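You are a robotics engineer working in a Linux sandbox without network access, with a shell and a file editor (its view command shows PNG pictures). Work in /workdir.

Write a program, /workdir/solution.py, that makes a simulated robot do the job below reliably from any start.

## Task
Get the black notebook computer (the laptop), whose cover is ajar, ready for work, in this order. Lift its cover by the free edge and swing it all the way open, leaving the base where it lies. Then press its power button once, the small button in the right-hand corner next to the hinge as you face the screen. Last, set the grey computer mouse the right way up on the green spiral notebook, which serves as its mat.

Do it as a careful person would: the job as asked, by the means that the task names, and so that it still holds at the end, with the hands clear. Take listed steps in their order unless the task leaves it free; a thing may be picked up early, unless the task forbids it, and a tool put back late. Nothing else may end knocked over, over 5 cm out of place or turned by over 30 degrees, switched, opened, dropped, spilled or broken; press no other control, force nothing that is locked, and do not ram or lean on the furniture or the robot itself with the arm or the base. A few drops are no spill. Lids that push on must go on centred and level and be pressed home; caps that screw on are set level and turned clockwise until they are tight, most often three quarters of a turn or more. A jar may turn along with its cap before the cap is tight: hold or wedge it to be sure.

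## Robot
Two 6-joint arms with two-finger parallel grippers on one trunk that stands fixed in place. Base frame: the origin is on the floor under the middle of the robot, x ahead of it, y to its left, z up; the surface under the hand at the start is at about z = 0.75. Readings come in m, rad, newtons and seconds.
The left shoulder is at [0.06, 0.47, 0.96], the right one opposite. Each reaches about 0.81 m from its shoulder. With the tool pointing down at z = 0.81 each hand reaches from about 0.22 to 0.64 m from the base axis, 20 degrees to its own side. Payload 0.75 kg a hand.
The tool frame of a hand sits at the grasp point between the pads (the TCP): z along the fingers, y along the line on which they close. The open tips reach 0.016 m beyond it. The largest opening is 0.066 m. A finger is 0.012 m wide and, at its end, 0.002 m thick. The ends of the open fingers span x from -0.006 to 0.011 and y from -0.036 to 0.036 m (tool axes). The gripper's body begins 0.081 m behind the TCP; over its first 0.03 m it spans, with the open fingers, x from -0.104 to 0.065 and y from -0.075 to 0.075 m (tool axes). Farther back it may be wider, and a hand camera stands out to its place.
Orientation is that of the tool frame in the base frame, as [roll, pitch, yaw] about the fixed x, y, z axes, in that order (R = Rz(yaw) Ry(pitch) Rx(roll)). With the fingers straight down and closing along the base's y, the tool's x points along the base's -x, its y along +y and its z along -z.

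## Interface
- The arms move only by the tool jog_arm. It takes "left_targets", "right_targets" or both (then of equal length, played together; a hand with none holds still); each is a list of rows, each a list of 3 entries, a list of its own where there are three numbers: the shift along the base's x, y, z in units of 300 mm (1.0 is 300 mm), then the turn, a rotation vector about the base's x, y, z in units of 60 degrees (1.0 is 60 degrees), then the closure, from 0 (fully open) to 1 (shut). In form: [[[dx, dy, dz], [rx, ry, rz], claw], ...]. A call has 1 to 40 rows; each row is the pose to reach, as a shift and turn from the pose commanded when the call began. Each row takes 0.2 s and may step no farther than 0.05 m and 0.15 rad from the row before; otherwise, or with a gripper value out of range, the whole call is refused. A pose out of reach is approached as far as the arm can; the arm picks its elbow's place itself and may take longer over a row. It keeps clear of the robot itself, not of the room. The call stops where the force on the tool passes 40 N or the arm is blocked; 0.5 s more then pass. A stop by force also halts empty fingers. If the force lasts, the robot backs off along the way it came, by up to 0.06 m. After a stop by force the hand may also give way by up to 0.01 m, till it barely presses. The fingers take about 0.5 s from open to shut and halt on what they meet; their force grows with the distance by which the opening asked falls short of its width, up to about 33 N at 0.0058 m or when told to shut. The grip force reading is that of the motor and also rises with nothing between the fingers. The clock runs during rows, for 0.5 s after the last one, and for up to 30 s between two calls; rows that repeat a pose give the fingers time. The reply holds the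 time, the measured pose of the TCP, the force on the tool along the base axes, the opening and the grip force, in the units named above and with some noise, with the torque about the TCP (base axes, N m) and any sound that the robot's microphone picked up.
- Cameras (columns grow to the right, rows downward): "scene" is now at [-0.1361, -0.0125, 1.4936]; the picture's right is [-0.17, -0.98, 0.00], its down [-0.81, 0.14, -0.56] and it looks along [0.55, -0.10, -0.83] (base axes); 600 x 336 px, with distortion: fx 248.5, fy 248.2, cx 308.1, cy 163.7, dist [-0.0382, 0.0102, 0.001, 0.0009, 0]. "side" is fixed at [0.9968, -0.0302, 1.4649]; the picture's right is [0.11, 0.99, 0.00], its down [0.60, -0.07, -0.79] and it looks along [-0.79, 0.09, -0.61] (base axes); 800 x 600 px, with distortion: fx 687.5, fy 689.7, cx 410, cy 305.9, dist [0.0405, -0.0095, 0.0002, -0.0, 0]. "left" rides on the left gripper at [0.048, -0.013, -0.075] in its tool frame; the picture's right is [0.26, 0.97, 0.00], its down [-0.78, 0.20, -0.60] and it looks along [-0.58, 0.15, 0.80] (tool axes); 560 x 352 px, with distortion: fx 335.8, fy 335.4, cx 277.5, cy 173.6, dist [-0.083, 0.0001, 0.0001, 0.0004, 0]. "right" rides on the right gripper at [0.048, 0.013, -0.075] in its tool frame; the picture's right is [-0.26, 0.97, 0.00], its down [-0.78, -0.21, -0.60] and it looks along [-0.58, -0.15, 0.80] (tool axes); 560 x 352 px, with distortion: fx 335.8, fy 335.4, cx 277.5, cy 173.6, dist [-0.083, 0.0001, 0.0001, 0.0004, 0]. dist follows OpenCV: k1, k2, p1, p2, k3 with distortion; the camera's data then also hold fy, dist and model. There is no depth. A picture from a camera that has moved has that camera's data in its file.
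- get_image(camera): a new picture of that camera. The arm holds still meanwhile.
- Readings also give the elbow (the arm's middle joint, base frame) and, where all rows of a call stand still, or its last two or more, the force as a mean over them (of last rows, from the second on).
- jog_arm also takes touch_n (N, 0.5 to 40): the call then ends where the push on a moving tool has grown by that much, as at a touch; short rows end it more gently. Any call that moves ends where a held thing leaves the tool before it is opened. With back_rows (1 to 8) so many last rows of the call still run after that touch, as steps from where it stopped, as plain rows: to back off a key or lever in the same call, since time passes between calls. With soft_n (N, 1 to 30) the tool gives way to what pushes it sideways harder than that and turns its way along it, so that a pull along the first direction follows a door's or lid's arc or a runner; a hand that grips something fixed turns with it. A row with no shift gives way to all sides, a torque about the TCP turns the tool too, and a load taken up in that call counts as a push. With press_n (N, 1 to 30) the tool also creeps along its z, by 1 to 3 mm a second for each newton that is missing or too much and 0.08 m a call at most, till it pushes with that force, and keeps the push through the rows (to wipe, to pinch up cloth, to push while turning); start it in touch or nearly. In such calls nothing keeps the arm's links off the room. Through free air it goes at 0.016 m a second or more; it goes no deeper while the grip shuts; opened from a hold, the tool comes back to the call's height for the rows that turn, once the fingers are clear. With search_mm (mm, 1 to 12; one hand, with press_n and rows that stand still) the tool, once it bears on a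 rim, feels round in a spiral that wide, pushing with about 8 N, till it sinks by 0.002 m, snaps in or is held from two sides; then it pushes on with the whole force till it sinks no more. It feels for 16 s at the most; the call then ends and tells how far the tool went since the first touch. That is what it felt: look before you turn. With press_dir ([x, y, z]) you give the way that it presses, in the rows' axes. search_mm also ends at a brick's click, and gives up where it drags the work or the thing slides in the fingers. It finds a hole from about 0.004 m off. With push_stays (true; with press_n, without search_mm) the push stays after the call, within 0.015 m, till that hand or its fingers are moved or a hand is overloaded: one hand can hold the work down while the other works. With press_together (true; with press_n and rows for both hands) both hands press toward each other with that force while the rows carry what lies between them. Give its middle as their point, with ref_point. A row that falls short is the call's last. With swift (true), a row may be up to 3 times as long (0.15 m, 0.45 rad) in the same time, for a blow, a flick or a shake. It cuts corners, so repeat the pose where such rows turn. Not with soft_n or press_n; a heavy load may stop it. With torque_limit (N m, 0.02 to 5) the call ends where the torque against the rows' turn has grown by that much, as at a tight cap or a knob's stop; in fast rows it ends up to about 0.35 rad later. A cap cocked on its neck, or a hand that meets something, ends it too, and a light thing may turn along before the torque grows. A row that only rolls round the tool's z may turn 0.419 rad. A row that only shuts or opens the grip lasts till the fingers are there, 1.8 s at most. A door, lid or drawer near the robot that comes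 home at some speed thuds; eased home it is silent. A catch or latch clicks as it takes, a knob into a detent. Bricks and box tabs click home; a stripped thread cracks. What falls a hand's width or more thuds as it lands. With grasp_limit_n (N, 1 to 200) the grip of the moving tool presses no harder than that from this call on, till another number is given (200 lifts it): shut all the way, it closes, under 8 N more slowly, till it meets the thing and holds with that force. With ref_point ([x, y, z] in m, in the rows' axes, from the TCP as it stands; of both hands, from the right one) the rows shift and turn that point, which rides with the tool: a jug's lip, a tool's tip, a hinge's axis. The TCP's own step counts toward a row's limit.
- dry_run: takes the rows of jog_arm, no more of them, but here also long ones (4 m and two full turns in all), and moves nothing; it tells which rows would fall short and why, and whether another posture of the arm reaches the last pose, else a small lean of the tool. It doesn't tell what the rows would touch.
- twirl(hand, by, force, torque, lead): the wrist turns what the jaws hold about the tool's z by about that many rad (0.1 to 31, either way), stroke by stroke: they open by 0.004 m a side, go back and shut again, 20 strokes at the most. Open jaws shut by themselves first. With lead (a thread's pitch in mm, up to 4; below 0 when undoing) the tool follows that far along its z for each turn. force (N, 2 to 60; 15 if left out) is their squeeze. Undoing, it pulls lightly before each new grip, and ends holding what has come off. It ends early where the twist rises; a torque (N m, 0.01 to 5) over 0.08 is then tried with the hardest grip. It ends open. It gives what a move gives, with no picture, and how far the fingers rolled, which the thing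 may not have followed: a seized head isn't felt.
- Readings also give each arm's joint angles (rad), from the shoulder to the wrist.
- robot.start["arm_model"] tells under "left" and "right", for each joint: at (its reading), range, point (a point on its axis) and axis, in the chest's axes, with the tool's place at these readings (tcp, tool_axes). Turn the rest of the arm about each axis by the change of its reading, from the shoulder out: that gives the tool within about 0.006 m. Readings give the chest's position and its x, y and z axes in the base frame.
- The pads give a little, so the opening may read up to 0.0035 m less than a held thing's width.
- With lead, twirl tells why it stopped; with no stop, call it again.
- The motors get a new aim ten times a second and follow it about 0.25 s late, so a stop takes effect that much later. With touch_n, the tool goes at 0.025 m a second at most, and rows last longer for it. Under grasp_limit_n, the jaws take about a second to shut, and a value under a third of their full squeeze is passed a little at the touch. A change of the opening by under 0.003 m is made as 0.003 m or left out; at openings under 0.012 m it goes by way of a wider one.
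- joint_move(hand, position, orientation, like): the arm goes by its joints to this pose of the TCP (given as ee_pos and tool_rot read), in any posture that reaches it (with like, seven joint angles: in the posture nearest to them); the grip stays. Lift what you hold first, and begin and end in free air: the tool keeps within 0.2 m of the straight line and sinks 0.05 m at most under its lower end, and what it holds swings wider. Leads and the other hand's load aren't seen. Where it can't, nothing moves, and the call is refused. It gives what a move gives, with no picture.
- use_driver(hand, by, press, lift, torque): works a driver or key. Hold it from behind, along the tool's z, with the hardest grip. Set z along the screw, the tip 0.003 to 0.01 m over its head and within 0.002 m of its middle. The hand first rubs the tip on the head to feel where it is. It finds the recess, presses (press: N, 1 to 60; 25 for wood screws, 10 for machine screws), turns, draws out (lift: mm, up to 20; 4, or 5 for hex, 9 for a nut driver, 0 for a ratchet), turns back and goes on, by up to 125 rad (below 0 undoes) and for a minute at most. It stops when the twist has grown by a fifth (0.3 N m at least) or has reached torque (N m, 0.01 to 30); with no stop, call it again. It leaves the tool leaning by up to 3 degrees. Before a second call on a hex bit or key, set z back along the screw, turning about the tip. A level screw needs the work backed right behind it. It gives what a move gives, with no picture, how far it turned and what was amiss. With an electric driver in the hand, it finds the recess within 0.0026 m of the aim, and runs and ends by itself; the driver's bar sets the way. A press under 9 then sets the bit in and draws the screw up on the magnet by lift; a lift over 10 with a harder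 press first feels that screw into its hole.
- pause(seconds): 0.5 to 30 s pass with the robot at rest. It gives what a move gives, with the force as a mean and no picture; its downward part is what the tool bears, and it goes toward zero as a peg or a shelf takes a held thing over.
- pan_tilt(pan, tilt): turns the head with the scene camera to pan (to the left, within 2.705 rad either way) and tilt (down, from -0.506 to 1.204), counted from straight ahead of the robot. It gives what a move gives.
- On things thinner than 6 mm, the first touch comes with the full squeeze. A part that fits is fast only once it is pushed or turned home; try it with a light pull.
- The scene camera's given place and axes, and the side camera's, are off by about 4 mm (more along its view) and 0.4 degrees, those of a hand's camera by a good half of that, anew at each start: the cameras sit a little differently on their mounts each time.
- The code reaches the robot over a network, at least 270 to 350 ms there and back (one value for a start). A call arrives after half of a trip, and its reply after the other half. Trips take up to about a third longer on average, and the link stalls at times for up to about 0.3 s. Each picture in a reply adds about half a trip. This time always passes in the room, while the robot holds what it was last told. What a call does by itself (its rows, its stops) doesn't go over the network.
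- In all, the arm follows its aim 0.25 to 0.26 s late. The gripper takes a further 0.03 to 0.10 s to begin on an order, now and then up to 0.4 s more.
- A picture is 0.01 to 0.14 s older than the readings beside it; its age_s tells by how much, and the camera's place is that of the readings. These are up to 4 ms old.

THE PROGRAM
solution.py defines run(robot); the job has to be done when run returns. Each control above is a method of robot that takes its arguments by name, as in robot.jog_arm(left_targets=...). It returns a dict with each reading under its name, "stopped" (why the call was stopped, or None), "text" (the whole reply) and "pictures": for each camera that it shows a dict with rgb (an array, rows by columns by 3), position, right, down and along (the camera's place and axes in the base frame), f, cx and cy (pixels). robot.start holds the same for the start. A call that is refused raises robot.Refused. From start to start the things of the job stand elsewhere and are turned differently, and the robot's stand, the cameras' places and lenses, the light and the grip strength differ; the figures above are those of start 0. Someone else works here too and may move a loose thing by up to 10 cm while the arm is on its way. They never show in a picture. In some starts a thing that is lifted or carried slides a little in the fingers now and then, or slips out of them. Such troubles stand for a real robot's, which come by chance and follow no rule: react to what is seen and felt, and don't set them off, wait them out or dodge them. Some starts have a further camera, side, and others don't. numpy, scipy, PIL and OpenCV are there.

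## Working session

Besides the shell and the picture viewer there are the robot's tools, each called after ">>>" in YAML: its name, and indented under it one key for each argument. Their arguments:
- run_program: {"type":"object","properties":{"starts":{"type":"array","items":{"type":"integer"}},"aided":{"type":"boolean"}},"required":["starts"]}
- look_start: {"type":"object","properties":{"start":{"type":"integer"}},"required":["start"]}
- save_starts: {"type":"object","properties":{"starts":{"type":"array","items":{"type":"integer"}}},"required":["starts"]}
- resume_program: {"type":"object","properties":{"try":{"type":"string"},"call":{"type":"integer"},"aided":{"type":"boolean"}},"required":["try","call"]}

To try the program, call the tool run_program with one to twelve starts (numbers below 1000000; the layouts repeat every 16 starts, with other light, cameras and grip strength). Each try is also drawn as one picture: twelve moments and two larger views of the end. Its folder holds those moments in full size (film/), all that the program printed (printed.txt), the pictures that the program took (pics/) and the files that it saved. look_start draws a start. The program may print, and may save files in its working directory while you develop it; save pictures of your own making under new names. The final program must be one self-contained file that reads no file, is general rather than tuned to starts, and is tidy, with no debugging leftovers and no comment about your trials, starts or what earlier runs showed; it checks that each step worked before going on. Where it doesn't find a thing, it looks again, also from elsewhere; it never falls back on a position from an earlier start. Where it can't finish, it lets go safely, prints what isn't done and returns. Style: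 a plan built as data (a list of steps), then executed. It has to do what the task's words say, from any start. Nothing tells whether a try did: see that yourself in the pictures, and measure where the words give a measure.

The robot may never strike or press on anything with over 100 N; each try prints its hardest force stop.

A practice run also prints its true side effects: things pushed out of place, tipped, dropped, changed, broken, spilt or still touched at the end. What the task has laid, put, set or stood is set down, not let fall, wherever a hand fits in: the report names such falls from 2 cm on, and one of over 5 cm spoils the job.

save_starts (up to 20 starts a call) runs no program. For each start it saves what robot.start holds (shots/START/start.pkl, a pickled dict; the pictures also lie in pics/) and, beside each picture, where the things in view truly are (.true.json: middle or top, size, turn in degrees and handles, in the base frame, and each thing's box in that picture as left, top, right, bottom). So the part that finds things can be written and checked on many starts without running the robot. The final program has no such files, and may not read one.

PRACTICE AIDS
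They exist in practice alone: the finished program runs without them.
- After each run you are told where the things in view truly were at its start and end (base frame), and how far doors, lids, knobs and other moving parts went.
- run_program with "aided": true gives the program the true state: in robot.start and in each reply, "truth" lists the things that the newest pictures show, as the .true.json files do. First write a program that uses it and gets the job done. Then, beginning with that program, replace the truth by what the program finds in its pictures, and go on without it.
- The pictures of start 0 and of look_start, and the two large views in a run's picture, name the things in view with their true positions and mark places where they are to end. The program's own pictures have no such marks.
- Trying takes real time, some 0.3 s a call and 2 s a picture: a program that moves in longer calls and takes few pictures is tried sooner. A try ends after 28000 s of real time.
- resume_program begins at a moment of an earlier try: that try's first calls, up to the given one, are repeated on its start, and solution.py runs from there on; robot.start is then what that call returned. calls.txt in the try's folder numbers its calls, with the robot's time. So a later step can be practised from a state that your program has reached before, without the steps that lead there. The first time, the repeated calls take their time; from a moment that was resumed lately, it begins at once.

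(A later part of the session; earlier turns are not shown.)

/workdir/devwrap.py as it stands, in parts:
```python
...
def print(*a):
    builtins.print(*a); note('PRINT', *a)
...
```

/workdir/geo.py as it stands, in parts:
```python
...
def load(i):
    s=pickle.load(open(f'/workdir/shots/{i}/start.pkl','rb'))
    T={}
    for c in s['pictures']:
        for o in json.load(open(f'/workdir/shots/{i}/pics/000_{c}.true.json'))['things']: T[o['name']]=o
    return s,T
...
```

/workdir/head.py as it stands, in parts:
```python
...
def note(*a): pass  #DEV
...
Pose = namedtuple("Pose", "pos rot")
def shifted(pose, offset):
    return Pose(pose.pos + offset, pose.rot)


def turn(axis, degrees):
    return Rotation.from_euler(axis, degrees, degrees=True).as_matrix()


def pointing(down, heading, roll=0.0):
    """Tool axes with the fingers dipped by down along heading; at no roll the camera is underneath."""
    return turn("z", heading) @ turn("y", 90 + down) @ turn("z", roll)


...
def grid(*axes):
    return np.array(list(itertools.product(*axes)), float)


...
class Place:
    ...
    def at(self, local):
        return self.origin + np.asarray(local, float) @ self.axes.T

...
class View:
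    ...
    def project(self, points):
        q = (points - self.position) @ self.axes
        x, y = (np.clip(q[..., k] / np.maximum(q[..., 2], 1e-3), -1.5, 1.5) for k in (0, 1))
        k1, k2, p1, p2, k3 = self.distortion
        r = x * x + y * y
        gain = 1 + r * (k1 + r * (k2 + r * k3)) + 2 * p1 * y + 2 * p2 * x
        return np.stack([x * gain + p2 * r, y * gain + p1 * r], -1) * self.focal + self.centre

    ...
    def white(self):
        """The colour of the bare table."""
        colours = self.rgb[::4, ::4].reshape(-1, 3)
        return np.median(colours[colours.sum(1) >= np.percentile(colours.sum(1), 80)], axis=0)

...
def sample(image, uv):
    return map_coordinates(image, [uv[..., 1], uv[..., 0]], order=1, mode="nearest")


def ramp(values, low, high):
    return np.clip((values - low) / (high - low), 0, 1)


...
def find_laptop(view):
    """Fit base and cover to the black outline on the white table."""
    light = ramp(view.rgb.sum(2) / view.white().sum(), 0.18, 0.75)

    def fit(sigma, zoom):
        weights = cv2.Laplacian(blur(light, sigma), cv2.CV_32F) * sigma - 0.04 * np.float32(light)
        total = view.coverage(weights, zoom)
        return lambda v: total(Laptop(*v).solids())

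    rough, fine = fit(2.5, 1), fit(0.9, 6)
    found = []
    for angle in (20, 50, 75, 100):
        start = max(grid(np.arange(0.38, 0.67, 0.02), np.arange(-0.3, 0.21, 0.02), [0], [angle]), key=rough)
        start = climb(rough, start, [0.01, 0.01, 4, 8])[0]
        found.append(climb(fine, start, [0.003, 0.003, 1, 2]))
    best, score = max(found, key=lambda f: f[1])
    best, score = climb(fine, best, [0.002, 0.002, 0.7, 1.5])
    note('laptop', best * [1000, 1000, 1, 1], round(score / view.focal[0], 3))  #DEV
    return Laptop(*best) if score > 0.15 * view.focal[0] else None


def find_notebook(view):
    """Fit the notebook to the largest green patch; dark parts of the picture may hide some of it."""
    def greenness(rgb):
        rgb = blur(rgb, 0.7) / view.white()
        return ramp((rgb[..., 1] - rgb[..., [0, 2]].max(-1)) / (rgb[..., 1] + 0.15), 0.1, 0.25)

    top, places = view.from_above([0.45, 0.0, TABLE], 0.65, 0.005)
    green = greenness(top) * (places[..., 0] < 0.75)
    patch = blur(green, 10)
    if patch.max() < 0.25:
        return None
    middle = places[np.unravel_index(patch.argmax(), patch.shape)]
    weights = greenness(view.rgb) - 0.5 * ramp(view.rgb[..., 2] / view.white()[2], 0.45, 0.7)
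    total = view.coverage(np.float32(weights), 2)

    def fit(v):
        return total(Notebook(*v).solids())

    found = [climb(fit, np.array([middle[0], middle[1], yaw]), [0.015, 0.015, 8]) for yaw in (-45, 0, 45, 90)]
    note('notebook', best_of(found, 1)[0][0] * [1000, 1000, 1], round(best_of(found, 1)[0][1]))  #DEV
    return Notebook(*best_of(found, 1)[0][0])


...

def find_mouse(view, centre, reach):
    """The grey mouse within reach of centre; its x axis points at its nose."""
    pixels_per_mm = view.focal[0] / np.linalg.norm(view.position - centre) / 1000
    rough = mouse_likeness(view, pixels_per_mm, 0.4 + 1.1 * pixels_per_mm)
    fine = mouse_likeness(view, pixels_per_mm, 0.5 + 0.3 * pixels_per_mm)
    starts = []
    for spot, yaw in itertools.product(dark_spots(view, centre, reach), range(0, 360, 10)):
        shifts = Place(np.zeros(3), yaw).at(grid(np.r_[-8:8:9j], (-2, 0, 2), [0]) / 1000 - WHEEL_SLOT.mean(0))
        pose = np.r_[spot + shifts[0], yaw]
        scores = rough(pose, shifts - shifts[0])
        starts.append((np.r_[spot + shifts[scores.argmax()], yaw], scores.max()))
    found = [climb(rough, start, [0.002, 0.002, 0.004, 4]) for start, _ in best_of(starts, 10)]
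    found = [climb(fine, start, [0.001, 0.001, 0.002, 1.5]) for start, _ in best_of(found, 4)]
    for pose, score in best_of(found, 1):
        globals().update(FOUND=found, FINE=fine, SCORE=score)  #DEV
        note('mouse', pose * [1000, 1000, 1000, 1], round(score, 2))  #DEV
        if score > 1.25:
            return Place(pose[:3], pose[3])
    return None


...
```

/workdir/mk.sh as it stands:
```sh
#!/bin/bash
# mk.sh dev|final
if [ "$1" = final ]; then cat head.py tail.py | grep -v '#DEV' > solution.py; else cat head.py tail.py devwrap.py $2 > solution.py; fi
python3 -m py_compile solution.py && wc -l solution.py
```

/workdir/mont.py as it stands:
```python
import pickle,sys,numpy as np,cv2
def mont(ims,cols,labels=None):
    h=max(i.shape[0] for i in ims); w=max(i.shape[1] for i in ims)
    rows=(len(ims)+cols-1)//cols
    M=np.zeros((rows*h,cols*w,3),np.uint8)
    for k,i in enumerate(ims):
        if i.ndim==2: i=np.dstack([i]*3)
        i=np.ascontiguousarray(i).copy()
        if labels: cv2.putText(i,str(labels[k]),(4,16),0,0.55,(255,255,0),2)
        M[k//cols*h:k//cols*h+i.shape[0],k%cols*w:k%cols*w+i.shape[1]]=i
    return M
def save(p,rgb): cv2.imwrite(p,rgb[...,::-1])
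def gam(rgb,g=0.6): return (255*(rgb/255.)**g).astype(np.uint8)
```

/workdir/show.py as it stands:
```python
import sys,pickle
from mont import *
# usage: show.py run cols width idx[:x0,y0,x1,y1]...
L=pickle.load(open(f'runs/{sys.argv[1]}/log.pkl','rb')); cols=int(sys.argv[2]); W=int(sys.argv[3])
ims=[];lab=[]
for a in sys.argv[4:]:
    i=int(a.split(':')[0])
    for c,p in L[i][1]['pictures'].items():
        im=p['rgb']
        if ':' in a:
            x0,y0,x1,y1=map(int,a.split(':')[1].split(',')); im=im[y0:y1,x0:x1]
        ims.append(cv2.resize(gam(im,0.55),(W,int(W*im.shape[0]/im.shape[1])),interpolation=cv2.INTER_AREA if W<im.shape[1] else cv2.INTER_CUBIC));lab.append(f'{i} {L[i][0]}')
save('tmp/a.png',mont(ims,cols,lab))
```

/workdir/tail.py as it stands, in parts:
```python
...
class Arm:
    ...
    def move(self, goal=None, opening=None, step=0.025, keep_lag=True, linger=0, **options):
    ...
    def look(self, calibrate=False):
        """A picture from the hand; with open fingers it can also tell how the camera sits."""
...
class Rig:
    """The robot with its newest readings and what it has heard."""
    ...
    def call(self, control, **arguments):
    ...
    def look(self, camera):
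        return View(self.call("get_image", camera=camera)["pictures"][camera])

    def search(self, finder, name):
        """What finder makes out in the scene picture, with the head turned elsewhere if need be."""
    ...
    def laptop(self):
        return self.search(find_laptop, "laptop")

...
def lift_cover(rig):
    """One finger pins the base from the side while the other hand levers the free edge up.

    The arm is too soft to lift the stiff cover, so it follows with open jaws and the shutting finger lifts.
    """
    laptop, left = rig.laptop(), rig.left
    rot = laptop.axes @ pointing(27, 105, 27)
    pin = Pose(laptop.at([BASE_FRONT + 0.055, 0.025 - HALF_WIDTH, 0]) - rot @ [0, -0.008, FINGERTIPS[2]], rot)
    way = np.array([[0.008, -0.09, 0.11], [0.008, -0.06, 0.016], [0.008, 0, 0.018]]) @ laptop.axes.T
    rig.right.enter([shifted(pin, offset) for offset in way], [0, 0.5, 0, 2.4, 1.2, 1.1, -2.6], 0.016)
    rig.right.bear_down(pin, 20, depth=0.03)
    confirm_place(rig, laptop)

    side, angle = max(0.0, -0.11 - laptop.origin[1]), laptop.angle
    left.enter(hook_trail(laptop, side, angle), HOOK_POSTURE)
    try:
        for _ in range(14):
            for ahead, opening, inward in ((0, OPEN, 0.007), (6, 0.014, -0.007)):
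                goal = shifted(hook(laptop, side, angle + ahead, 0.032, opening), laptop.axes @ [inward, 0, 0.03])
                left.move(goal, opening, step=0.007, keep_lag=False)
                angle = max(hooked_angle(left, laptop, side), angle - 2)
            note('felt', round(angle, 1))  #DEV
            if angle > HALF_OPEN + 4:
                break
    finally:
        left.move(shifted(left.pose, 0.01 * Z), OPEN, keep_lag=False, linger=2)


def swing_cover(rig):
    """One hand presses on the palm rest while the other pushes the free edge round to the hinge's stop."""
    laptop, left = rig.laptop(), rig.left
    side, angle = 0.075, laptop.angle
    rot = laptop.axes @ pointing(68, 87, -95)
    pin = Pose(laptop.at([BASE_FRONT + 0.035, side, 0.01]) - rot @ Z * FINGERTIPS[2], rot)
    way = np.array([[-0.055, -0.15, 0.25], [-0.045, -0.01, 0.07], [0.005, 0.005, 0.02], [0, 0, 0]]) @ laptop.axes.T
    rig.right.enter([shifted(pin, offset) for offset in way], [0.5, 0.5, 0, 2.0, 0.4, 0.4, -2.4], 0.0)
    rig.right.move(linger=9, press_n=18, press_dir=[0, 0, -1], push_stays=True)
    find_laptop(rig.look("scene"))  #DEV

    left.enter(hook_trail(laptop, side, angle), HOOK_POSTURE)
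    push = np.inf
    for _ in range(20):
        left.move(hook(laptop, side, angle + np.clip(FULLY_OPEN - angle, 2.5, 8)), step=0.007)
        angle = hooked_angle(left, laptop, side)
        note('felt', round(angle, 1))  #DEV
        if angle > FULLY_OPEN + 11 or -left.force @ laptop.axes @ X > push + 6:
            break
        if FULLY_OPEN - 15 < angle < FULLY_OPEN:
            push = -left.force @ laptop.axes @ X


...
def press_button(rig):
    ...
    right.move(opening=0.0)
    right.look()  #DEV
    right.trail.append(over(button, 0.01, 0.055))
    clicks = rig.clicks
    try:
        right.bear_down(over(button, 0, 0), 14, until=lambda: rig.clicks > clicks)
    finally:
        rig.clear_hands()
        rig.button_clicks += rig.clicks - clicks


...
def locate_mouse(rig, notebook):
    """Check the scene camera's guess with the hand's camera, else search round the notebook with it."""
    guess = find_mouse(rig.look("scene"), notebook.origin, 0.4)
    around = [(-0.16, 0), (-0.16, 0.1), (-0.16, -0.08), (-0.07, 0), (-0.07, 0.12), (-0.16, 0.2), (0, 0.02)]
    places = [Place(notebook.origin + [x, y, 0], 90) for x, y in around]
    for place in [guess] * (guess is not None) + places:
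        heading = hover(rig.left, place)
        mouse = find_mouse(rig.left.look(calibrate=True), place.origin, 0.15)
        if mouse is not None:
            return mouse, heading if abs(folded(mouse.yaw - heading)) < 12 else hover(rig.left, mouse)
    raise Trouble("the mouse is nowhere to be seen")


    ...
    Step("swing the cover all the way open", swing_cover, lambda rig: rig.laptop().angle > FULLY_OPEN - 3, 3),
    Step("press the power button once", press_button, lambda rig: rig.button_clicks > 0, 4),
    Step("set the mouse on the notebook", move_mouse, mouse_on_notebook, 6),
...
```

View /workdir/tmp/a.png

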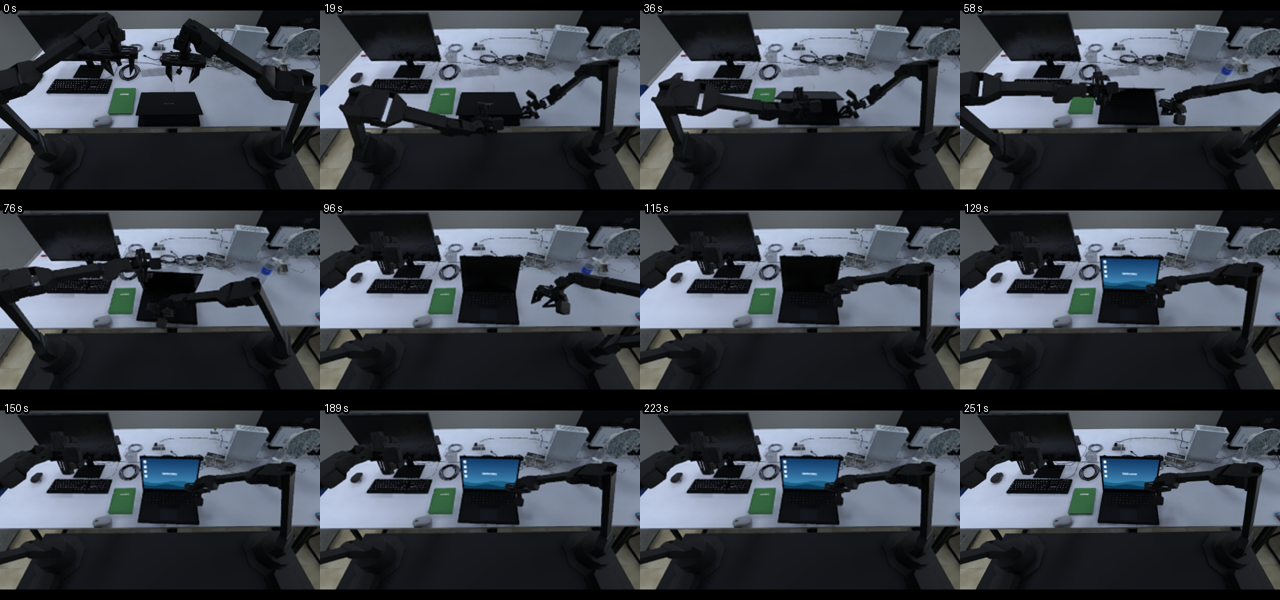

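```bash
cd /workdir && python3 - <<'EOF'
s=open('head.py').read()
s=s.replace('''light = ramp(view.rgb.sum(2) / view.white().sum(), 0.18, 0.75)''','''light = ramp(view.rgb[..., 0] / view.white()[0], 0.18, 0.75)  # in red, even the lit screen is dark''')
s=s.replace('def find_mouse(view, centre, reach):','def find_mouse(view, centre, reach, least=1.2):').replace('if score > 1.25:','if score > least:')
s=s.replace('''def find_notebook''','''def screen_is_lit(view, laptop):
    screen = laptop.at(grid(np.r_[-0.19:-0.05:8j], np.r_[-0.12:0.12:12j], [0]) @ turn("y", laptop.angle).T)
    colours = view.rgb / view.white()
    note('blue', round(float(np.median(sample(colours[..., 2] - colours[..., 0], view.project(screen)))), 2))  #DEV
    return np.median(sample(colours[..., 2] - colours[..., 0], view.project(screen))) > 0.15


def find_notebook''')
open('head.py','w').write(s)
s=open('tail.py').read()
s=s.replace('''    rig.right.move(linger=9, press_n=18, press_dir=[0, 0, -1], push_stays=True)
    find_laptop(rig.look("scene"))  #DEV
''','''    pressing = dict(press_n=18, press_dir=[0, 0, -1], push_stays=True)
    right.move(linger=9, **pressing)
    right.trail[-2:] = [shifted(right.pose, 0.03 * Z), right.pose]
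    right.move(shifted(right.pose, laptop.axes @ [-0.005, 0, 0]), step=0.002, linger=2, **pressing)  # takes up the play
''').replace('''    laptop, left = rig.laptop(), rig.left
''','''    laptop, left, right = rig.laptop(), rig.left, rig.right
''').replace('rig.right.enter','right.enter').replace('rig.right.bear_down','right.bear_down')
s=s.replace('notebook.origin, 0.4)','notebook.origin, 0.4, least=0.8)')
s=s.replace('''        rig.button_clicks += rig.clicks - clicks
''','''        rig.call("pause", seconds=3)
        rig.button_clicks += rig.clicks - clicks


def button_was_pressed(rig):
    """Either sign will do, so that the button is never pressed a second time."""
    screen_is_lit(rig.look("scene"), rig.laptop())  #DEV
    return rig.button_clicks > 0 or screen_is_lit(rig.look("scene"), rig.laptop())
''').replace('lambda rig: rig.button_clicks > 0','button_was_pressed')
open('tail.py','w').write(s)
EOF
./mk.sh dev; cat > sm.py <<'EOF'
import sys,re,glob
# compact summary of runs
for d in sorted(glob.glob(f'runs/{sys.argv[1]}_*'),key=lambda s:int(s.split('start')[1])):
    L=open(d+'/out.txt').read().split('\n'); print('##',d[5:])
    lid=lambda l:re.search(r'lid (\S+ \[.*?\] \S+)',l).group(1) if 'lid ' in l else ''
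    F=lambda l:sum(float(v)**2 for v in re.search(r' F \[(.*?)\]',l).group(1).split())**.5
    for who in ('l lift_cove','r swing_cov','l swing_cov'):
        A=[l for l in L if who in l]
        if A: print(' ',who[:7],len(A),lid(A[-1]),'F',round(max(map(F,A))),end=';')
    A=[l for l in L if 'lid ' in l]
    M=[l for l in L if ' F [' in l]; k=max(M,key=F)
    print(' end',lid(A[-1]) if A else '','Fmax',round(F(k)),k[:16])
    print('  scores: lap',min([re.search(r'\] (\S+)',l).group(1) for l in L if ' laptop [' in l],default=''),'btn',[l.split()[-1] for l in L if ' button [' in l],'blue',[l.split()[-1] for l in L if ' blue ' in l][-2:],'mouse',[re.search(r'\] (\S+)',l).group(1) for l in L if ' mouse [' in l])
    print('  tilt',''.join(m.group(1)+' ' for l in L for m in [re.search(r'\| m \[.*?\] \S+ (\d+)',l)] if m and 'hover' not in l))
    for l in L:
        if 'PRINT' in l and 'All steps' not in l or 'heard' in l or 'reach,' in l or 'topped' in l or re.search(r'===== .* [1-9]$',l): print('  ',l[:230])
EOF
```

```text
827 solution.py
```

>>> run_program:
  starts: [12,4,2,5]
  aided: true

```text
start 12: the program ran to its end; ended at 321 s after 207 calls; force stops 1, the hardest at 40 N; side effects: none; picture: runs/018_start12/film.png
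truly, at the start (base frame, m): laptop lid middle [0.332, -0.13, 0.813], turned to 20.0 degrees (shut 0.0, open 105.0); computer mouse middle [0.236, 0.2, 0.769], turned 14.0 degrees; notebook middle [0.409, 0.181, 0.756], turned 89.0 degrees; laptop middle [0.325, -0.13, 0.76], turned 90.0 degrees
truly, at the end (base frame, m): laptop lid middle [0.497, -0.141, 0.887], turned to 105.0 degrees (shut 0.0, open 105.0); laptop power button middle [0.427, -0.292, 0.766], slid to -0.0 (shut 0.0, open 0.002); computer mouse middle [0.418, 0.179, 0.782], turned 1.0 degrees; notebook middle [0.411, 0.181, 0.756], turned 89.0 degrees; Menu key middle [0.478, 0.466, 0.772], slid to -0.0 (shut 0.0, open 0.004); right Ctrl key middle [0.477, 0.443, 0.772], slid to -0.0 (shut 0.0, open 0.004); Fn key middle [0.479, 0.49, 0.772], slid to -0.0 (shut 0.0, open 0.004); Left key middle [0.477, 0.417, 0.772], slid to -0.0 (shut 0.0, open 0.004); right Alt key middle [0.479, 0.513, 0.772], slid to -0.0 (shut 0.0, open 0.004); Down key middle [0.476, 0.398, 0.772], slid to -0.0 (shut 0.0, open 0.004); Right key middle [0.476, 0.38, 0.772], slid to -0.0 (shut 0.0, open 0.004); right Shift key middle [0.496, 0.456, 0.772], slid to -0.0 (shut 0.0, open 0.004); Up key middle [0.495, 0.398, 0.772], slid to -0.0 (shut 0.0, open 0.004); number pad 0 key middle [0.475, 0.347, 0.772], slid to -0.0 (shut 0.0, open 0.004); Space key middle [0.481, 0.583, 0.772], slid to -0.0 (shut 0.0, open 0.004); Enter key middle [0.515, 0.451, 0.772], slid to -0.0 (shut 0.0, open 0.004)
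truly, parts that move: laptop lid turns from 0 (shut) to 105 (open) degrees: 20 at the start, 19.8 to 105 on the way, 105 at the end; Menu key slides from 0 (shut) to 4 (open) mm: -0 at the start, -0 to -0 on the way, -0 at the end; right Ctrl key slides from 0 (shut) to 4 (open) mm: -0 at the start, -0 to -0 on the way, -0 at the end; Fn key slides from 0 (shut) to 4 (open) mm: -0 at the start, -0 to -0 on the way, -0 at the end; right Alt key slides from 0 (shut) to 4 (open) mm: -0 at the start, -0 to -0 on the way, -0 at the end; right Shift key slides from 0 (shut) to 4 (open) mm: -0 at the start, -0 to -0 on the way, -0 at the end; Right key slides from 0 (shut) to 4 (open) mm: -0 at the start, -0 to -0 on the way, -0 at the end; number pad 0 key slides from 0 (shut) to 4 (open) mm: -0 at the start, -0 to -0 on the way, -0 at the end
Trying to lift the cover by its free edge: the left arm was stopped (stopped in row 3 (right hand): the force on the tool passed its limit at 40 N (the readings are from after the stop); the commanded pose is now the measured one).
Trying to swing the cover all the way open: the left arm was stopped (stopped in row 3 (right hand): the arm was blocked (hand on something outside); the commanded pose is now the measured one).
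Trying to set the mouse on the notebook: the left arm was stopped (stopped in row 5 (left hand): the held thing left the tool; the commanded pose is now the measured one).
All steps are done.

start 4: the program ran to its end; ended at 254 s after 158 calls; force stops 0; side effects: none; picture: runs/018_start4/film.png
truly, at the start (base frame, m): laptop lid middle [0.432, -0.13, 0.812], turned to 19.8 degrees (shut 0.0, open 105.0); computer mouse middle [0.332, 0.226, 0.769], turned 172.0 degrees; notebook middle [0.495, 0.17, 0.756], turned -90.0 degrees; laptop middle [0.425, -0.13, 0.76], turned 90.0 degrees
truly, at the end (base frame, m): laptop lid middle [0.573, -0.13, 0.887], turned to 105.0 degrees (shut 0.0, open 105.0); computer mouse middle [0.49, 0.166, 0.782], turned -169.0 degrees; notebook middle [0.495, 0.17, 0.756], turned -90.0 degrees; Menu key middle [0.578, 0.466, 0.772], slid to -0.0 (shut 0.0, open 0.004); right Ctrl key middle [0.577, 0.443, 0.772], slid to -0.0 (shut 0.0, open 0.004); Fn key middle [0.579, 0.49, 0.772], slid to -0.0 (shut 0.0, open 0.004); Left key middle [0.577, 0.417, 0.772], slid to -0.0 (shut 0.0, open 0.004); right Alt key middle [0.579, 0.513, 0.772], slid to -0.0 (shut 0.0, open 0.004); Down key middle [0.576, 0.398, 0.772], slid to -0.0 (shut 0.0, open 0.004); Right key middle [0.576, 0.38, 0.772], slid to -0.0 (shut 0.0, open 0.004); right Shift key middle [0.596, 0.456, 0.772], slid to -0.0 (shut 0.0, open 0.004); slash key middle [0.597, 0.491, 0.772], slid to -0.0 (shut 0.0, open 0.004); number pad 0 key middle [0.575, 0.347, 0.772], slid to -0.0 (shut 0.0, open 0.004); dot key middle [0.598, 0.51, 0.772], slid to -0.0 (shut 0.0, open 0.004); Up key middle [0.595, 0.398, 0.772], slid to -0.0 (shut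 0.0, open 0.004); Space key middle [0.581, 0.583, 0.772], slid to -0.0 (shut 0.0, open 0.004)
truly, parts that move: laptop lid turns from 0 (shut) to 105 (open) degrees: 19.8 at the start, 19.5 to 105 on the way, 105 at the end; Menu key slides from 0 (shut) to 4 (open) mm: -0 at the start, -0 to -0 on the way, -0 at the end; right Ctrl key slides from 0 (shut) to 4 (open) mm: -0 at the start, -0 to -0 on the way, -0 at the end; Fn key slides from 0 (shut) to 4 (open) mm: -0 at the start, -0 to -0 on the way, -0 at the end; Left key slides from 0 (shut) to 4 (open) mm: -0 at the start, -0 to -0 on the way, -0 at the end; right Alt key slides from 0 (shut) to 4 (open) mm: -0 at the start, -0 to -0 on the way, -0 at the end; Down key slides from 0 (shut) to 4 (open) mm: -0 at the start, -0 to -0 on the way, -0 at the end; Right key slides from 0 (shut) to 4 (open) mm: -0 at the start, -0 to -0 on the way, -0 at the end
All steps are done.

start 2: the program ran to its end; ended at 237 s after 147 calls; force stops 0; side effects: none; picture: runs/018_start2/film.png
truly, at the start (base frame, m): laptop lid middle [0.382, -0.03, 0.813], turned to 20.0 degrees (shut 0.0, open 105.0); computer mouse middle [0.282, 0.36, 0.769], turned 9.0 degrees; notebook middle [0.445, 0.27, 0.756], turned -90.0 degrees; laptop middle [0.375, -0.03, 0.76], turned 90.0 degrees
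truly, at the end (base frame, m): laptop lid middle [0.521, -0.035, 0.887], turned to 105.0 degrees (shut 0.0, open 105.0); laptop power button middle [0.464, -0.192, 0.766], slid to -0.0 (shut 0.0, open 0.002); computer mouse middle [0.438, 0.264, 0.782], turned 1.0 degrees; notebook middle [0.445, 0.27, 0.756], turned -90.0 degrees; Right key middle [0.526, 0.48, 0.772], slid to -0.0 (shut 0.0, open 0.004); number pad 0 key middle [0.525, 0.447, 0.772], slid to -0.0 (shut 0.0, open 0.004); Down key middle [0.526, 0.498, 0.772], slid to -0.0 (shut 0.0, open 0.004); number pad dot key middle [0.524, 0.419, 0.772], slid to -0.0 (shut 0.0, open 0.004); Left key middle [0.527, 0.517, 0.772], slid to -0.0 (shut 0.0, open 0.004); right Ctrl key middle [0.527, 0.543, 0.772], slid to -0.0 (shut 0.0, open 0.004); number pad Enter key middle [0.533, 0.4, 0.772], slid to -0.0 (shut 0.0, open 0.004); Up key middle [0.545, 0.498, 0.772], slid to -0.0 (shut 0.0, open 0.004); Menu key middle [0.528, 0.566, 0.772], slid to -0.0 (shut 0.0, open 0.004); Fn key middle [0.529, 0.59, 0.772], slid to -0.0 (shut 0.0, open 0.004); right Shift key middle [0.546, 0.556, 0.772], slid to -0.0 (shut 0.0, open 0.004); number pad 6 key middle [0.562, 0.418, 0.772], slid to -0.0 (shut 0.0, open 0.004)
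truly, parts that move: laptop lid turns from 0 (shut) to 105 (open) degrees: 20 at the start, 19.9 to 105 on the way, 105 at the end; Right key slides from 0 (shut) to 4 (open) mm: -0 at the start, -0 to -0 on the way, -0 at the end; number pad 0 key slides from 0 (shut) to 4 (open) mm: -0 at the start, -0 to -0 on the way, -0 at the end; number pad dot key slides from 0 (shut) to 4 (open) mm: -0 at the start, -0 to -0 on the way, -0 at the end; right Ctrl key slides from 0 (shut) to 4 (open) mm: -0 at the start, -0 to -0 on the way, -0 at the end; number pad Enter key slides from 0 (shut) to 4 (open) mm: -0 at the start, -0 to -0 on the way, -0 at the end; number pad 2 key slides from 0 (shut) to 4 (open) mm: -0 at the start, -0 to -0 on the way, -0 at the end; Up key slides from 0 (shut) to 4 (open) mm: -0 at the start, -0 to -0 on the way, -0 at the end
All steps are done.

start 5: the program ran to its end; ended at 355 s after 227 calls; force stops 0; side effects: none; picture: runs/018_start5/film.png
truly, at the start (base frame, m): laptop lid middle [0.382, -0.08, 0.813], turned to 19.9 degrees (shut 0.0, open 105.0); computer mouse middle [0.289, 0.209, 0.769], turned -176.0 degrees; notebook middle [0.445, 0.22, 0.756], turned -90.0 degrees; laptop middle [0.375, -0.08, 0.76], turned 90.0 degrees
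truly, at the end (base frame, m): laptop lid middle [0.52, -0.08, 0.887], turned to 105.0 degrees (shut 0.0, open 105.0); laptop power button middle [0.472, -0.239, 0.766], slid to -0.0 (shut 0.0, open 0.002); computer mouse middle [0.438, 0.213, 0.782], turned 179.0 degrees; notebook middle [0.445, 0.22, 0.756], turned -90.0 degrees; Left key middle [0.527, 0.467, 0.772], slid to -0.0 (shut 0.0, open 0.004); Down key middle [0.526, 0.448, 0.772], slid to -0.0 (shut 0.0, open 0.004); right Ctrl key middle [0.527, 0.493, 0.772], slid to -0.0 (shut 0.0, open 0.004); Right key middle [0.526, 0.43, 0.772], slid to -0.0 (shut 0.0, open 0.004); Menu key middle [0.528, 0.516, 0.772], slid to -0.0 (shut 0.0, open 0.004); number pad 0 key middle [0.525, 0.397, 0.772], slid to -0.0 (shut 0.0, open 0.004); Fn key middle [0.529, 0.539, 0.772], slid to -0.0 (shut 0.0, open 0.004); Up key middle [0.545, 0.448, 0.772], slid to -0.0 (shut 0.0, open 0.004); right Alt key middle [0.529, 0.563, 0.772], slid to -0.0 (shut 0.0, open 0.004); number pad dot key middle [0.524, 0.369, 0.772], slid to -0.0 (shut 0.0, open 0.004); right Shift key middle [0.547, 0.506, 0.772], slid to -0.0 (shut 0.0, open 0.004); number pad 1 key middle [0.544, 0.406, 0.772], slid to -0.0 (shut 0.0, open 0.004)
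truly, parts that move: laptop lid turns from 0 (shut) to 105 (open) degrees: 19.9 at the start, 19.7 to 105 on the way, 105 at the end; Left key slides from 0 (shut) to 4 (open) mm: -0 at the start, -0 to -0 on the way, -0 at the end; Down key slides from 0 (shut) to 4 (open) mm: -0 at the start, -0 to -0 on the way, -0 at the end; right Ctrl key slides from 0 (shut) to 4 (open) mm: -0 at the start, -0 to -0 on the way, -0 at the end; Right key slides from 0 (shut) to 4 (open) mm: -0 at the start, -0 to -0 on the way, -0 at the end; Menu key slides from 0 (shut) to 4 (open) mm: -0 at the start, -0 to -0 on the way, -0 at the end; number pad 0 key slides from 0 (shut) to 4 (open) mm: -0 at the start, -0 to -0 on the way, -0 at the end; Fn key slides from 0 (shut) to 4 (open) mm: -0 at the start, -0 to -0 on the way, -0 at the end
Trying to set the mouse on the notebook: the left arm was stopped (stopped in row 3 (left hand): the held thing left the tool; the commanded pose is now the measured one).
Trying to set the mouse on the notebook: the left arm was stopped (stopped in row 3 (left hand): the held thing left the tool; the commanded pose is now the measured one).
Trying to set the mouse on the notebook: the left arm was stopped (stopped in row 5 (left hand): the held thing left the tool; the commanded pose is now the measured one).
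All steps are done.
```

```bash
cd /workdir && python3 sm.py 018 | tr -d "'"
```

```text
## 018_start2
  l lift_ 19 55.2 [6 -5 0] -1.7 F 25;  r swing 2 55.2 [8 -3 0] -2.9 F 22;  l swing 9 105.0 [18 -7 0] -4.6 F 34; end 105.0 [-4 -4 0] -1.1 Fmax 34 65 l swing_cov [
  scores: lap 0.253 btn [0.96, 0.95, 0.95] blue [-0.0, 0.51] mouse [0.91, 1.77, 2.51, 2.04, 1.75, 1.96]
  tilt 0 0 0 0 0 0 2 0 1 0 0 0 0 0 0 0 0 0 0 0 0 0 
   101 r bear_down [466 -199 781] e [3 1 3] 1 lag [1 3 2] F [-3 -2 8] w 0 | lid 105.0 [-4 -4 0] -1.1 heard: click
## 018_start4
  l lift_ 19 56.8 [1 0 0] -0.6 F 34;  r swing 2 56.6 [2 1 0] -0.6 F 23;  l swing 10 105.0 [14 0 0] -2.9 F 36; end 105.0 [-2 0 0] 0.6 Fmax 36 63 l swing_cov [
  scores: lap 0.259 btn [0.89, 0.89, 0.87] blue [0.0, 0.53] mouse [0.85, 1.7, 2.79, 2.17, 2.07, 1.96]
  tilt 0 0 0 0 0 0 2 1 2 1 1 1 1 1 1 1 1 1 0 0 0 0 14 14 14 14 14 
   73 l reach [602 -45 1075] e [-9 -0 12] 2 lag [4 3 31] F [-8 11 0] w 66 | lid 105.0 [17 -1 0] -3.4 R [360 -45 783] [-2 -8 24] left hand out of reach, approached as far as the arm can: row 2 (row 2: the arm is stretched; short by 0.
   74 l reach [603 -45 1069] e [-8 -1 6] 2 lag [12 4 25] F [3 -6 1] w 66 | lid 105.0 [17 -1 0] -3.4 R [360 -45 783] [-1 -8 25] left hand out of reach, approached as far as the arm can: row 1 (row 1: the arm is stretched; short by 0.0
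   75 l reach [604 -45 1062] e [-7 -1 -61] 1 lag [20 4 87] F [-5 6 -4] w 66 | lid 105.0 [17 -1 0] -3.4 R [360 -45 783] [-2 -9 25] left hand out of reach, approached as far as the arm can: row 1 (row 1: the arm is stretched; short by 
   76 l reach [604 -45 1057] e [-7 -0 -66] 0 lag [27 4 153] F [-3 4 -4] w 66 | lid 105.0 [17 -1 0] -3.4 R [360 -45 783] [-2 -9 24] left hand out of reach, approached as far as the arm can: row 1 (row 1: the arm is stretched; short by
   77 l reach [603 -43 1070] e [-8 1 -53] 1 lag [35 3 205] F [-6 7 -2] w 66 | lid 105.0 [17 -1 0] -3.4 R [360 -45 783] [-2 -9 24] left hand out of reach, approached as far as the arm can: row 1 (row 1: the arm is stretched; short by 
   107 r bear_down [516 -287 783] e [1 0 1] 0 lag [3 2 4] F [-11 -6 7] w 0 | lid 105.0 [-2 0 0] 0.6 heard: click
## 018_start5
  l lift_ 19 54.7 [1 0 0] -0.0 F 25;  r swing 2 54.6 [1 0 0] -0.0 F 23;  l swing 10 105.0 [6 0 0] -1.1 F 33; end 105.0 [-3 -1 0] 2.3 Fmax 33 70 l swing_cov [
  scores: lap 0.289 btn [0.91, 0.91, 0.89] blue [-0.0, 0.56] mouse [0.98, 1.86, 2.15, 1.76, 1.71, 1.08, 1.79, 2.11, 1.7, 1.61, 1.03, 1.88, 2.12, 1.73, 1.71, 1.01, 1.91, 2.43, 2.17, 2.01, 1.95]
  tilt 0 0 0 0 0 0 2 0 0 0 0 0 0 0 0 0 0 0 1 1 0 0 0 0 0 0 0 0 0 0 0 2 1 0 0 0 0 0 0 0 0 0 0 0 0 2 2 8 6 6 7 6 7 6 6 6 6 7 0 14 14 14 14 
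   107 r bear_down [468 -238 782] e [3 -0 5] 1 lag [-0 6 -1] F [-8 -8 11] w 0 | lid 105.0 [-3 -1 0] 2.3 heard: click
   135 l reach [284 217 806] e [-0 1 0] 0 lag [7 -8 14] F [-3 4 -0] w 0 | m [289 220 769] 179.0 0 stopped in row 3 (left hand): the held thing left the tool; the commanded pose is now the measured one
      #136 PRINT Trying to set the mouse on the notebook: the left arm was stopped (stopped in row 3 (left hand): the held thing left the tool; the commanded pose is now the measured one).
      #142 ===== set the mouse on the notebook 1
   159 l reach [286 221 807] e [-0 -0 1] 0 lag [7 -7 13] F [2 -3 1] w 0 | m [287 210 769] 171.0 0 stopped in row 3 (left hand): the held thing left the tool; the commanded pose is now the measured one
      #160 PRINT Trying to set the mouse on the notebook: the left arm was stopped (stopped in row 3 (left hand): the held thing left the tool; the commanded pose is now the measured one).
      #165 ===== set the mouse on the notebook 2
   183 l move_mous [342 207 818] e [-96 -8 12] 3 lag [102 -0 4] F [-2 0 -1] w 0 | m [309 183 769] -177.0 0 stopped in row 5 (left hand): the held thing left the tool; the commanded pose is now the measured one
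      #184 PRINT Trying to set the mouse on the notebook: the left arm was stopped (stopped in row 5 (left hand): the held thing left the tool; the commanded pose is now the measured one).
      #190 ===== set the mouse on the notebook 3
## 018_start12
  l lift_ 22 55.0 [8 -5 0] -1.7 F 22;  r swing 2 54.9 [9 -3 0] -2.3 F 25;  l swing 9 105.0 [23 -8 0] -6.3 F 33; end 105.0 [22 -8 0] -5.7 Fmax 40 13 r bear_down [
  scores: lap 0.225 btn [0.96, 0.95, 0.92] blue [0.0, 0.51] mouse [0.66, 1.66, 2.04, 1.67, 1.88, 1.45, 0.67, 1.69, 1.98, 1.8, 1.52, 1.97]
  tilt 0 0 0 0 0 0 1 0 0 0 0 0 0 0 0 0 0 0 3 0 2 1 1 1 1 1 1 1 1 1 1 0 0 0 0 0 
   17 l enter [228 -104 864] e [-9 -1 4] 1 lag [7 -1 -0] F [-1 -1 4] w 66 | lid 19.8 [0 0 0] -0.0 R [260 -290 782] [-7 -1 38] left hand out of reach, approached as far as the arm can: row 4 (row 4: the arm would meet the robots body
   25 l lift_cove [262 -99 911] e [1 4 -34] 1 lag [-1 -4 34] F [-2 5 -2] w 27 | lid 35.5 [1 -1 0] -0.0 R [259 -290 783] [0 0 0] stops so far: 1, the hardest at 40 N stopped in row 3 (right hand): the force on the tool passed its limi
      #26 PRINT Trying to lift the cover by its free edge: the left arm was stopped (stopped in row 3 (right hand): the force on the tool passed its limit at 40 N (the readings are from after the stop); the commanded pose is now the 
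      #37 ===== lift the cover by its free edge 1
   95 l swing_cov [523 -65 1026] e [-12 -14 4] 2 lag [45 40 -1] F [1 -1 1] w 66 | lid 105.0 [23 -8 0] -6.3 R [287 -43 778] [-3 -8 12] stops so far: 2, the hardest at 40 N stopped in row 3 (right hand): the arm was blocked (hand on so
      #95 PRINT Trying to swing the cover all the way open: the left arm was stopped (stopped in row 3 (right hand): the arm was blocked (hand on something outside); the commanded pose is now the measured one).
   130 r bear_down [425 -288 782] e [0 0 4] 0 lag [1 1 -2] F [-6 -3 14] w 0 | lid 105.0 [22 -8 0] -5.7 heard: click stops so far: 2, the hardest at 40 N
   162 l reach [258 267 802] e [-6 4 -16] 2 lag [6 -5 17] F [-4 3 -1] w 12 | m [242 256 769] 11.0 0 stops so far: 2, the hardest at 40 N stopped in row 5 (left hand): the held thing left the tool; the commanded pose is now the measur
      #163 PRINT Trying to set the mouse on the notebook: the left arm was stopped (stopped in row 5 (left hand): the held thing left the tool; the commanded pose is now the measured one).
      #168 ===== set the mouse on the notebook 1
```

```bash
cd /workdir && cat > seg.sh <<'EOF'
#!/bin/bash
# seg.sh RUN FROM TO
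awk -v a=$2 -v b=$3 '{n=$1; sub("#","",n); if (n+0>=a && n+0<=b) print}' runs/$1/out.txt | sed 's/stops so far.*N//; s/-0\([] ]\)/0\1/g' | cut -c1-${4:-150}
EOF
chmod +x seg.sh; ./seg.sh 018_start5 122 135; ./seg.sh 018_start5 153 159;  ./seg.sh 018_start5 176 183; ./seg.sh 018_start5 204 208; ./seg.sh 018_start5 218 223; echo; ./seg.sh 018_start4 149 154; echo; ./seg.sh 018_start12 146 162
```

```text
122 l hover [282 207 882] e [-1 -1 2] 0 lag [-1 -1 -3] F [2 -2 8] w 66 | m [289 209 769] -176.0 0
   #123 camera [-2.1 -0.6 -1.5]
   #123 mouse [285.3 208.9 752.3 279.5] 2.15 ERR [-3.7 -0.1 2.3 5.5]
125 l pick_mous [289 176 822] e [-2 3 -6] 1 lag [1 -4 3] F [-8 12 1] w 66 | m [289 209 769] -176.0 0
   #126 mouse [281 216 745.2 280.2] 1.76 ERR [-8 7 -4.8 6.2]
127 l pick_mous [286 189 803] e [1 -6 4] 0 lag [0 1 -1] F [2 -4 7] w 66 | m [289 209 769] -176.0 0
   #128 mouse [284.1 216.8 745.9 280.5] 1.71 ERR [-4.9 7.8 -4.1 6.5]
129 l pick_mous [284 216 785] e [0 1 -2] 0 lag [1 1 2] F [4 -7 4] w 66 | m [287 210 769] -174.0 0
130 l pick_mous [286 216 780] e [1 0 2] 0 lag [0 1 0] F [1 -2 7] w 66 | m [287 210 769] -174.0 0
131 l pick_mous [285 216 768] e [0 1 1] 0 lag [-1 0 -1] F [4 -3 8] w 66 | m [287 210 769] -174.0 0
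133 l pick_mous [284 216 768] e [-1 0 0] 0 lag [0 0 -1] F [-2 1 9] w 58 | m [284 209 769] -173.0 0
134 l reach [278 224 791] e [-7 8 -15] 3 lag [6 -8 14] F [-1 1 -12] w 58 | m [279 218 792] -173.0 2
135 l reach [284 217 806] e [0 1 0] 0 lag [7 -8 14] F [-3 4 0] w 0 | m [289 220 769] 179.0 0 stopped in row 3 (left hand): the held thing left the too
153 l pick_mous [285 222 795] e [0 1 -2] 0 lag [1 1 0] F [3 -4 6] w 66 | m [289 220 769] 179.0 0
154 l pick_mous [285 223 786] e [0 1 -1] 0 lag [1 0 1] F [0 0 7] w 66 | m [289 220 769] 179.0 0
155 l pick_mous [286 221 777] e [0 0 1] 0 lag [1 0 0] F [0 -2 6] w 66 | m [289 220 769] 179.0 0
157 l pick_mous [286 221 777] e [1 -1 0] 0 lag [0 0 0] F [2 -4 5] w 58 | m [286 220 769] 178.0 1
158 l reach [280 228 793] e [-7 7 -14] 3 lag [7 -7 14] F [0 0 -13] w 58 | m [280 228 784] 178.0 1
159 l reach [286 221 807] e [0 0 1] 0 lag [7 -7 13] F [2 -3 1] w 0 | m [287 210 769] 171.0 0 stopped in row 3 (left hand): the held thing left the too
176 l pick_mous [282 212 791] e [0 0 -2] 0 lag [1 1 1] F [1 -2 3] w 66 | m [287 210 769] 171.0 0
177 l pick_mous [282 213 785] e [0 1 1] 0 lag [1 0 0] F [0 0 7] w 66 | m [285 210 769] 172.0 0
178 l pick_mous [283 212 774] e [1 0 1] 0 lag [0 0 -1] F [1 -2 8] w 66 | m [285 210 769] 172.0 0
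180 l pick_mous [283 212 774] e [0 0 0] 0 lag [0 0 -1] F [-1 0 6] w 58 | m [283 210 769] 171.0 0
181 l reach [276 220 790] e [-6 8 -17] 3 lag [6 -8 16] F [-3 2 -13] w 58 | m [277 219 785] 171.0 2
182 l reach [283 212 806] e [0 0 0] 0 lag [7 -8 16] F [-2 2 -13] w 58 | m [284 211 801] 171.0 1
183 l move_mous [342 207 818] e [-96 -8 12] 3 lag [102 0 4] F [-2 0 -1] w 0 | m [309 183 769] -177.0 0 stopped in row 5 (left hand): the held thing le
205 l pick_mous [309 189 778] e [2 0 0] 0 lag [-1 -1 -9] F [-9 11 24] w 60 | m [309 184 769] -174.0 0
206 l reach [301 198 788] e [-8 9 -28] 3 lag [7 -9 18] F [-2 4 -12] w 60 | m [302 193 779] -175.0 2
207 l reach [309 188 815] e [0 -1 0] 0 lag [6 -8 19] F [-1 1 -11] w 60 | m [310 183 806] -175.0 2
208 l move_mous [445 208 828] e [1 -6 13] 2 lag [5 -2 6] F [-17 10 1] w 58 | m [446 207 816] 174.0 8
218 l bear_down [445 216 800] e [1 2 0] 0 lag [1 -1 2] F [1 0 5] w 58 | m [446 215 789] 174.0 6
219 l bear_down [443 215 795] e [-1 1 -1] 0 lag [1 -3 3] F [0 1 4] w 58 | m [444 215 784] 173.0 6
220 l bear_down [446 212 794] e [2 -2 2] 1 lag [-1 -1 1] F [4 -2 9] w 58 | m [447 212 782] 174.0 7
221 l move_mous [445 212 791] e [-1 0 -2] 0 lag [0 -1 3] F [-2 3 5] w 66 | m [449 211 782] 174.0 0
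222 l reach [437 218 830] e [-7 5 -21] 3 lag [7 -6 24] F [-2 2 -10] w 66 | m [438 213 782] 179.0 14
223 l reach [445 212 851] e [0 -1 0] 0 lag [7 -5 24] F [-2 0 -9] w 66 | m [438 213 782] 179.0 14

149 l bear_down [500 171 783] e [3 0 3] 1 lag [-3 0 -2] F [2 1 8] w 58 | m [500 167 782] -177.0 0
150 l bear_down [500 171 783] e [0 0 3] 0 lag [-3 0 -5] F [3 -2 11] w 58 | m [500 167 782] -177.0 0
151 l move_mous [498 172 779] e [-2 1 -4] 1 lag [-1 -1 0] F [-11 8 7] w 66 | m [500 167 782] -177.0 0
152 l reach [489 177 810] e [-9 6 -29] 3 lag [8 -7 29] F [-4 3 -8] w 66 | m [490 166 782] -169.0 14
153 l reach [500 170 837] e [1 -1 -2] 0 lag [7 -5 30] F [-3 3 -8] w 66 | m [490 166 782] -169.0 14
154 l reach [505 166 1019] e [7 -6 20] 2 lag [0 0 10] F [-24 17 -12] w 66 | m [490 166 782] -169.0 14

   #146 camera [-0.1 1.7 -1.2]
   #146 mouse [237.9 196.3 750.6 102.5] 2.04 ERR [1.9 -3.7 0.6 -1.5]
151 l pick_mous [263 173 826] e [-2 3 -6] 0 lag [3 -2 3] F [-8 9 1] w 66 | m [259 258 769] 9.0 0 
   #152 mouse [262.2 255.9 748.4 97.4] 1.67 ERR [3.2 -2.1 -1.6 -1.6]
153 l pick_mous [287 228 822] e [0 -2 -8] 1 lag [3 -1 12] F [9 -9 -8] w 66 | m [259 258 769] 9.0 0 
   #154 mouse [259.2 257.6 746.1 99.5] 1.88 ERR [0.2 -0.4 -3.9 0.5]
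155 l pick_mous [275 248 808] e [-1 2 1] 1 lag [4 -3 10] F [10 -8 -7] w 66 | m [259 258 769] 9.0 0 
   #156 mouse [260.1 255.4 748.7 99.6] 1.45 ERR [1.1 -2.6 -1.3 0.6]
157 l pick_mous [270 263 800] e [0 0 1] 0 lag [4 -2 9] F [10 -8 -5] w 66 | m [259 258 769] 9.0 0 
158 l pick_mous [271 263 796] e [4 0 6] 1 lag [1 -2 4] F [6 -4 1] w 66 | m [259 258 769] 9.0 0 
159 l pick_mous [265 263 783] e [1 -1 3] 1 lag [0 -1 0] F [1 0 6] w 66 | m [259 258 769] 9.0 0 
161 l pick_mous [264 263 782] e [0 0 -1] 0 lag [0 -1 1] F [5 0 7] w 56 | m [260 258 769] 9.0 1 
162 l reach [258 267 802] e [-6 4 -16] 2 lag [6 -5 17] F [-4 3 -1] w 12 | m [242 256 769] 11.0 0  stopped in row 5 (left hand): the held thing left th
```

```bash
cd /workdir && python3 - <<'EOF'
import pickle
L=pickle.load(open('runs/018_start4/log.pkl','rb'))
for i in (0,150,151,152,158): print(i,[o for o in L[i][1]['truth'] if o['name']=='computer mouse'])
EOF
cat > e12.py <<'EOF'

def real_run(robot):
    rig = Rig(robot); rig.button_clicks = 1; left = rig.left
    m = TRUE['computer mouse']; c = np.array(m['centre'])
    left.move(Pose(c + [0, 0, 0.09], pointing(115, 100))); left.look()
    left.move(Pose(c + [0, -0.03, 0.05], pointing(90, 100))); left.look()
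    left.move(Pose(c + [0, -0.04, 0.05], pointing(75, 100))); left.look()
    if 'side' in robot.start['pictures'] or 1:
        try: rig.look('side')
        except Trouble: pass
EOF
./mk.sh dev e12.py; grep -n -e '^15[1-4]' runs/018_start4/calls.txt | cut -c1-120
```

```text
0 [{'name': 'computer mouse', 'centre': [0.332, 0.226, 0.769], 'size': [0.063, 0.112, 0.038], 'yaw': 172.0, 'tilt': 0, 'foot_top_z': [0.75, 0.788]}]
150 [{'name': 'computer mouse', 'centre': [0.5, 0.167, 0.782], 'size': [0.063, 0.112, 0.038], 'yaw': -177.0, 'tilt': 0, 'foot_top_z': [0.763, 0.801]}]
151 [{'name': 'computer mouse', 'centre': [0.5, 0.167, 0.782], 'size': [0.063, 0.112, 0.038], 'yaw': -177.0, 'tilt': 0, 'foot_top_z': [0.763, 0.801]}]
152 [{'name': 'computer mouse', 'centre': [0.49, 0.166, 0.782], 'size': [0.063, 0.112, 0.038], 'yaw': -169.0, 'tilt': 14, 'foot_top_z': [0.756, 0.808]}]
158 [{'name': 'computer mouse', 'centre': [0.49, 0.166, 0.782], 'size': [0.063, 0.112, 0.038], 'yaw': -169.0, 'tilt': 14, 'foot_top_z': [0.756, 0.808]}]
837 solution.py
151:151 244.2 s jog_arm
152:152 245.7 s jog_arm
153:153 246.9 s jog_arm
154:154 249.4 s jog_arm
```

>>> resume_program:
  try: "018_start4"
  call: 153
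  aided: true

```text
start 4: the program ran to its end; ended at 254 s after 7 calls; force stops 0; side effects: none; picture: runs/019_start4/film.png
truly, at the start (base frame, m): laptop lid middle [0.432, -0.13, 0.812], turned to 19.8 degrees (shut 0.0, open 105.0); computer mouse middle [0.332, 0.226, 0.769], turned 172.0 degrees; notebook middle [0.495, 0.17, 0.756], turned -90.0 degrees; laptop middle [0.425, -0.13, 0.76], turned 90.0 degrees
truly, at the end (base frame, m): laptop lid middle [0.573, -0.13, 0.887], turned to 105.0 degrees (shut 0.0, open 105.0); laptop power button middle [0.52, -0.288, 0.766], slid to -0.0 (shut 0.0, open 0.002); computer mouse middle [0.49, 0.166, 0.782], turned -169.0 degrees; notebook middle [0.495, 0.17, 0.756], turned -90.0 degrees; number pad Enter key middle [0.583, 0.3, 0.772], slid to -0.0 (shut 0.0, open 0.004); number pad dot key middle [0.574, 0.319, 0.772], slid to -0.0 (shut 0.0, open 0.004); number pad plus key middle [0.62, 0.299, 0.772], slid to -0.0 (shut 0.0, open 0.004); number pad 3 key middle [0.593, 0.319, 0.772], slid to -0.0 (shut 0.0, open 0.004); number pad 6 key middle [0.612, 0.318, 0.772], slid to -0.0 (shut 0.0, open 0.004); number pad minus key middle [0.648, 0.298, 0.772], slid to -0.0 (shut 0.0, open 0.004); number pad 2 key middle [0.593, 0.337, 0.772], slid to -0.0 (shut 0.0, open 0.004); number pad 0 key middle [0.575, 0.347, 0.772], slid to -0.0 (shut 0.0, open 0.004); number pad 9 key middle [0.63, 0.318, 0.772], slid to -0.0 (shut 0.0, open 0.004); number pad 5 key middle [0.612, 0.337, 0.772], slid to -0.0 (shut 0.0, open 0.004); number pad star key middle [0.649, 0.317, 0.772], slid to -0.0 (shut 0.0, open 0.004); number pad 1 key middle [0.594, 0.356, 0.772], slid to -0.0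 (shut 0.0, open 0.004)
truly, parts that move: laptop lid turns from 0 (shut) to 105 (open) degrees: 19.8 at the start, 19.5 to 105 on the way, 105 at the end; Menu key slides from 0 (shut) to 4 (open) mm: -0 at the start, -0 to -0 on the way, -0 at the end; right Ctrl key slides from 0 (shut) to 4 (open) mm: -0 at the start, -0 to -0 on the way, -0 at the end; Fn key slides from 0 (shut) to 4 (open) mm: -0 at the start, -0 to -0 on the way, -0 at the end; Left key slides from 0 (shut) to 4 (open) mm: -0 at the start, -0 to -0 on the way, -0 at the end; right Alt key slides from 0 (shut) to 4 (open) mm: -0 at the start, -0 to -0 on the way, -0 at the end; Down key slides from 0 (shut) to 4 (open) mm: -0 at the start, -0 to -0 on the way, -0 at the end; Right key slides from 0 (shut) to 4 (open) mm: -0 at the start, -0 to -0 on the way, -0 at the end
```

```bash
cd /workdir && python3 show.py 019_start4 3 500 2 4 6
```

```text
(no output)
```

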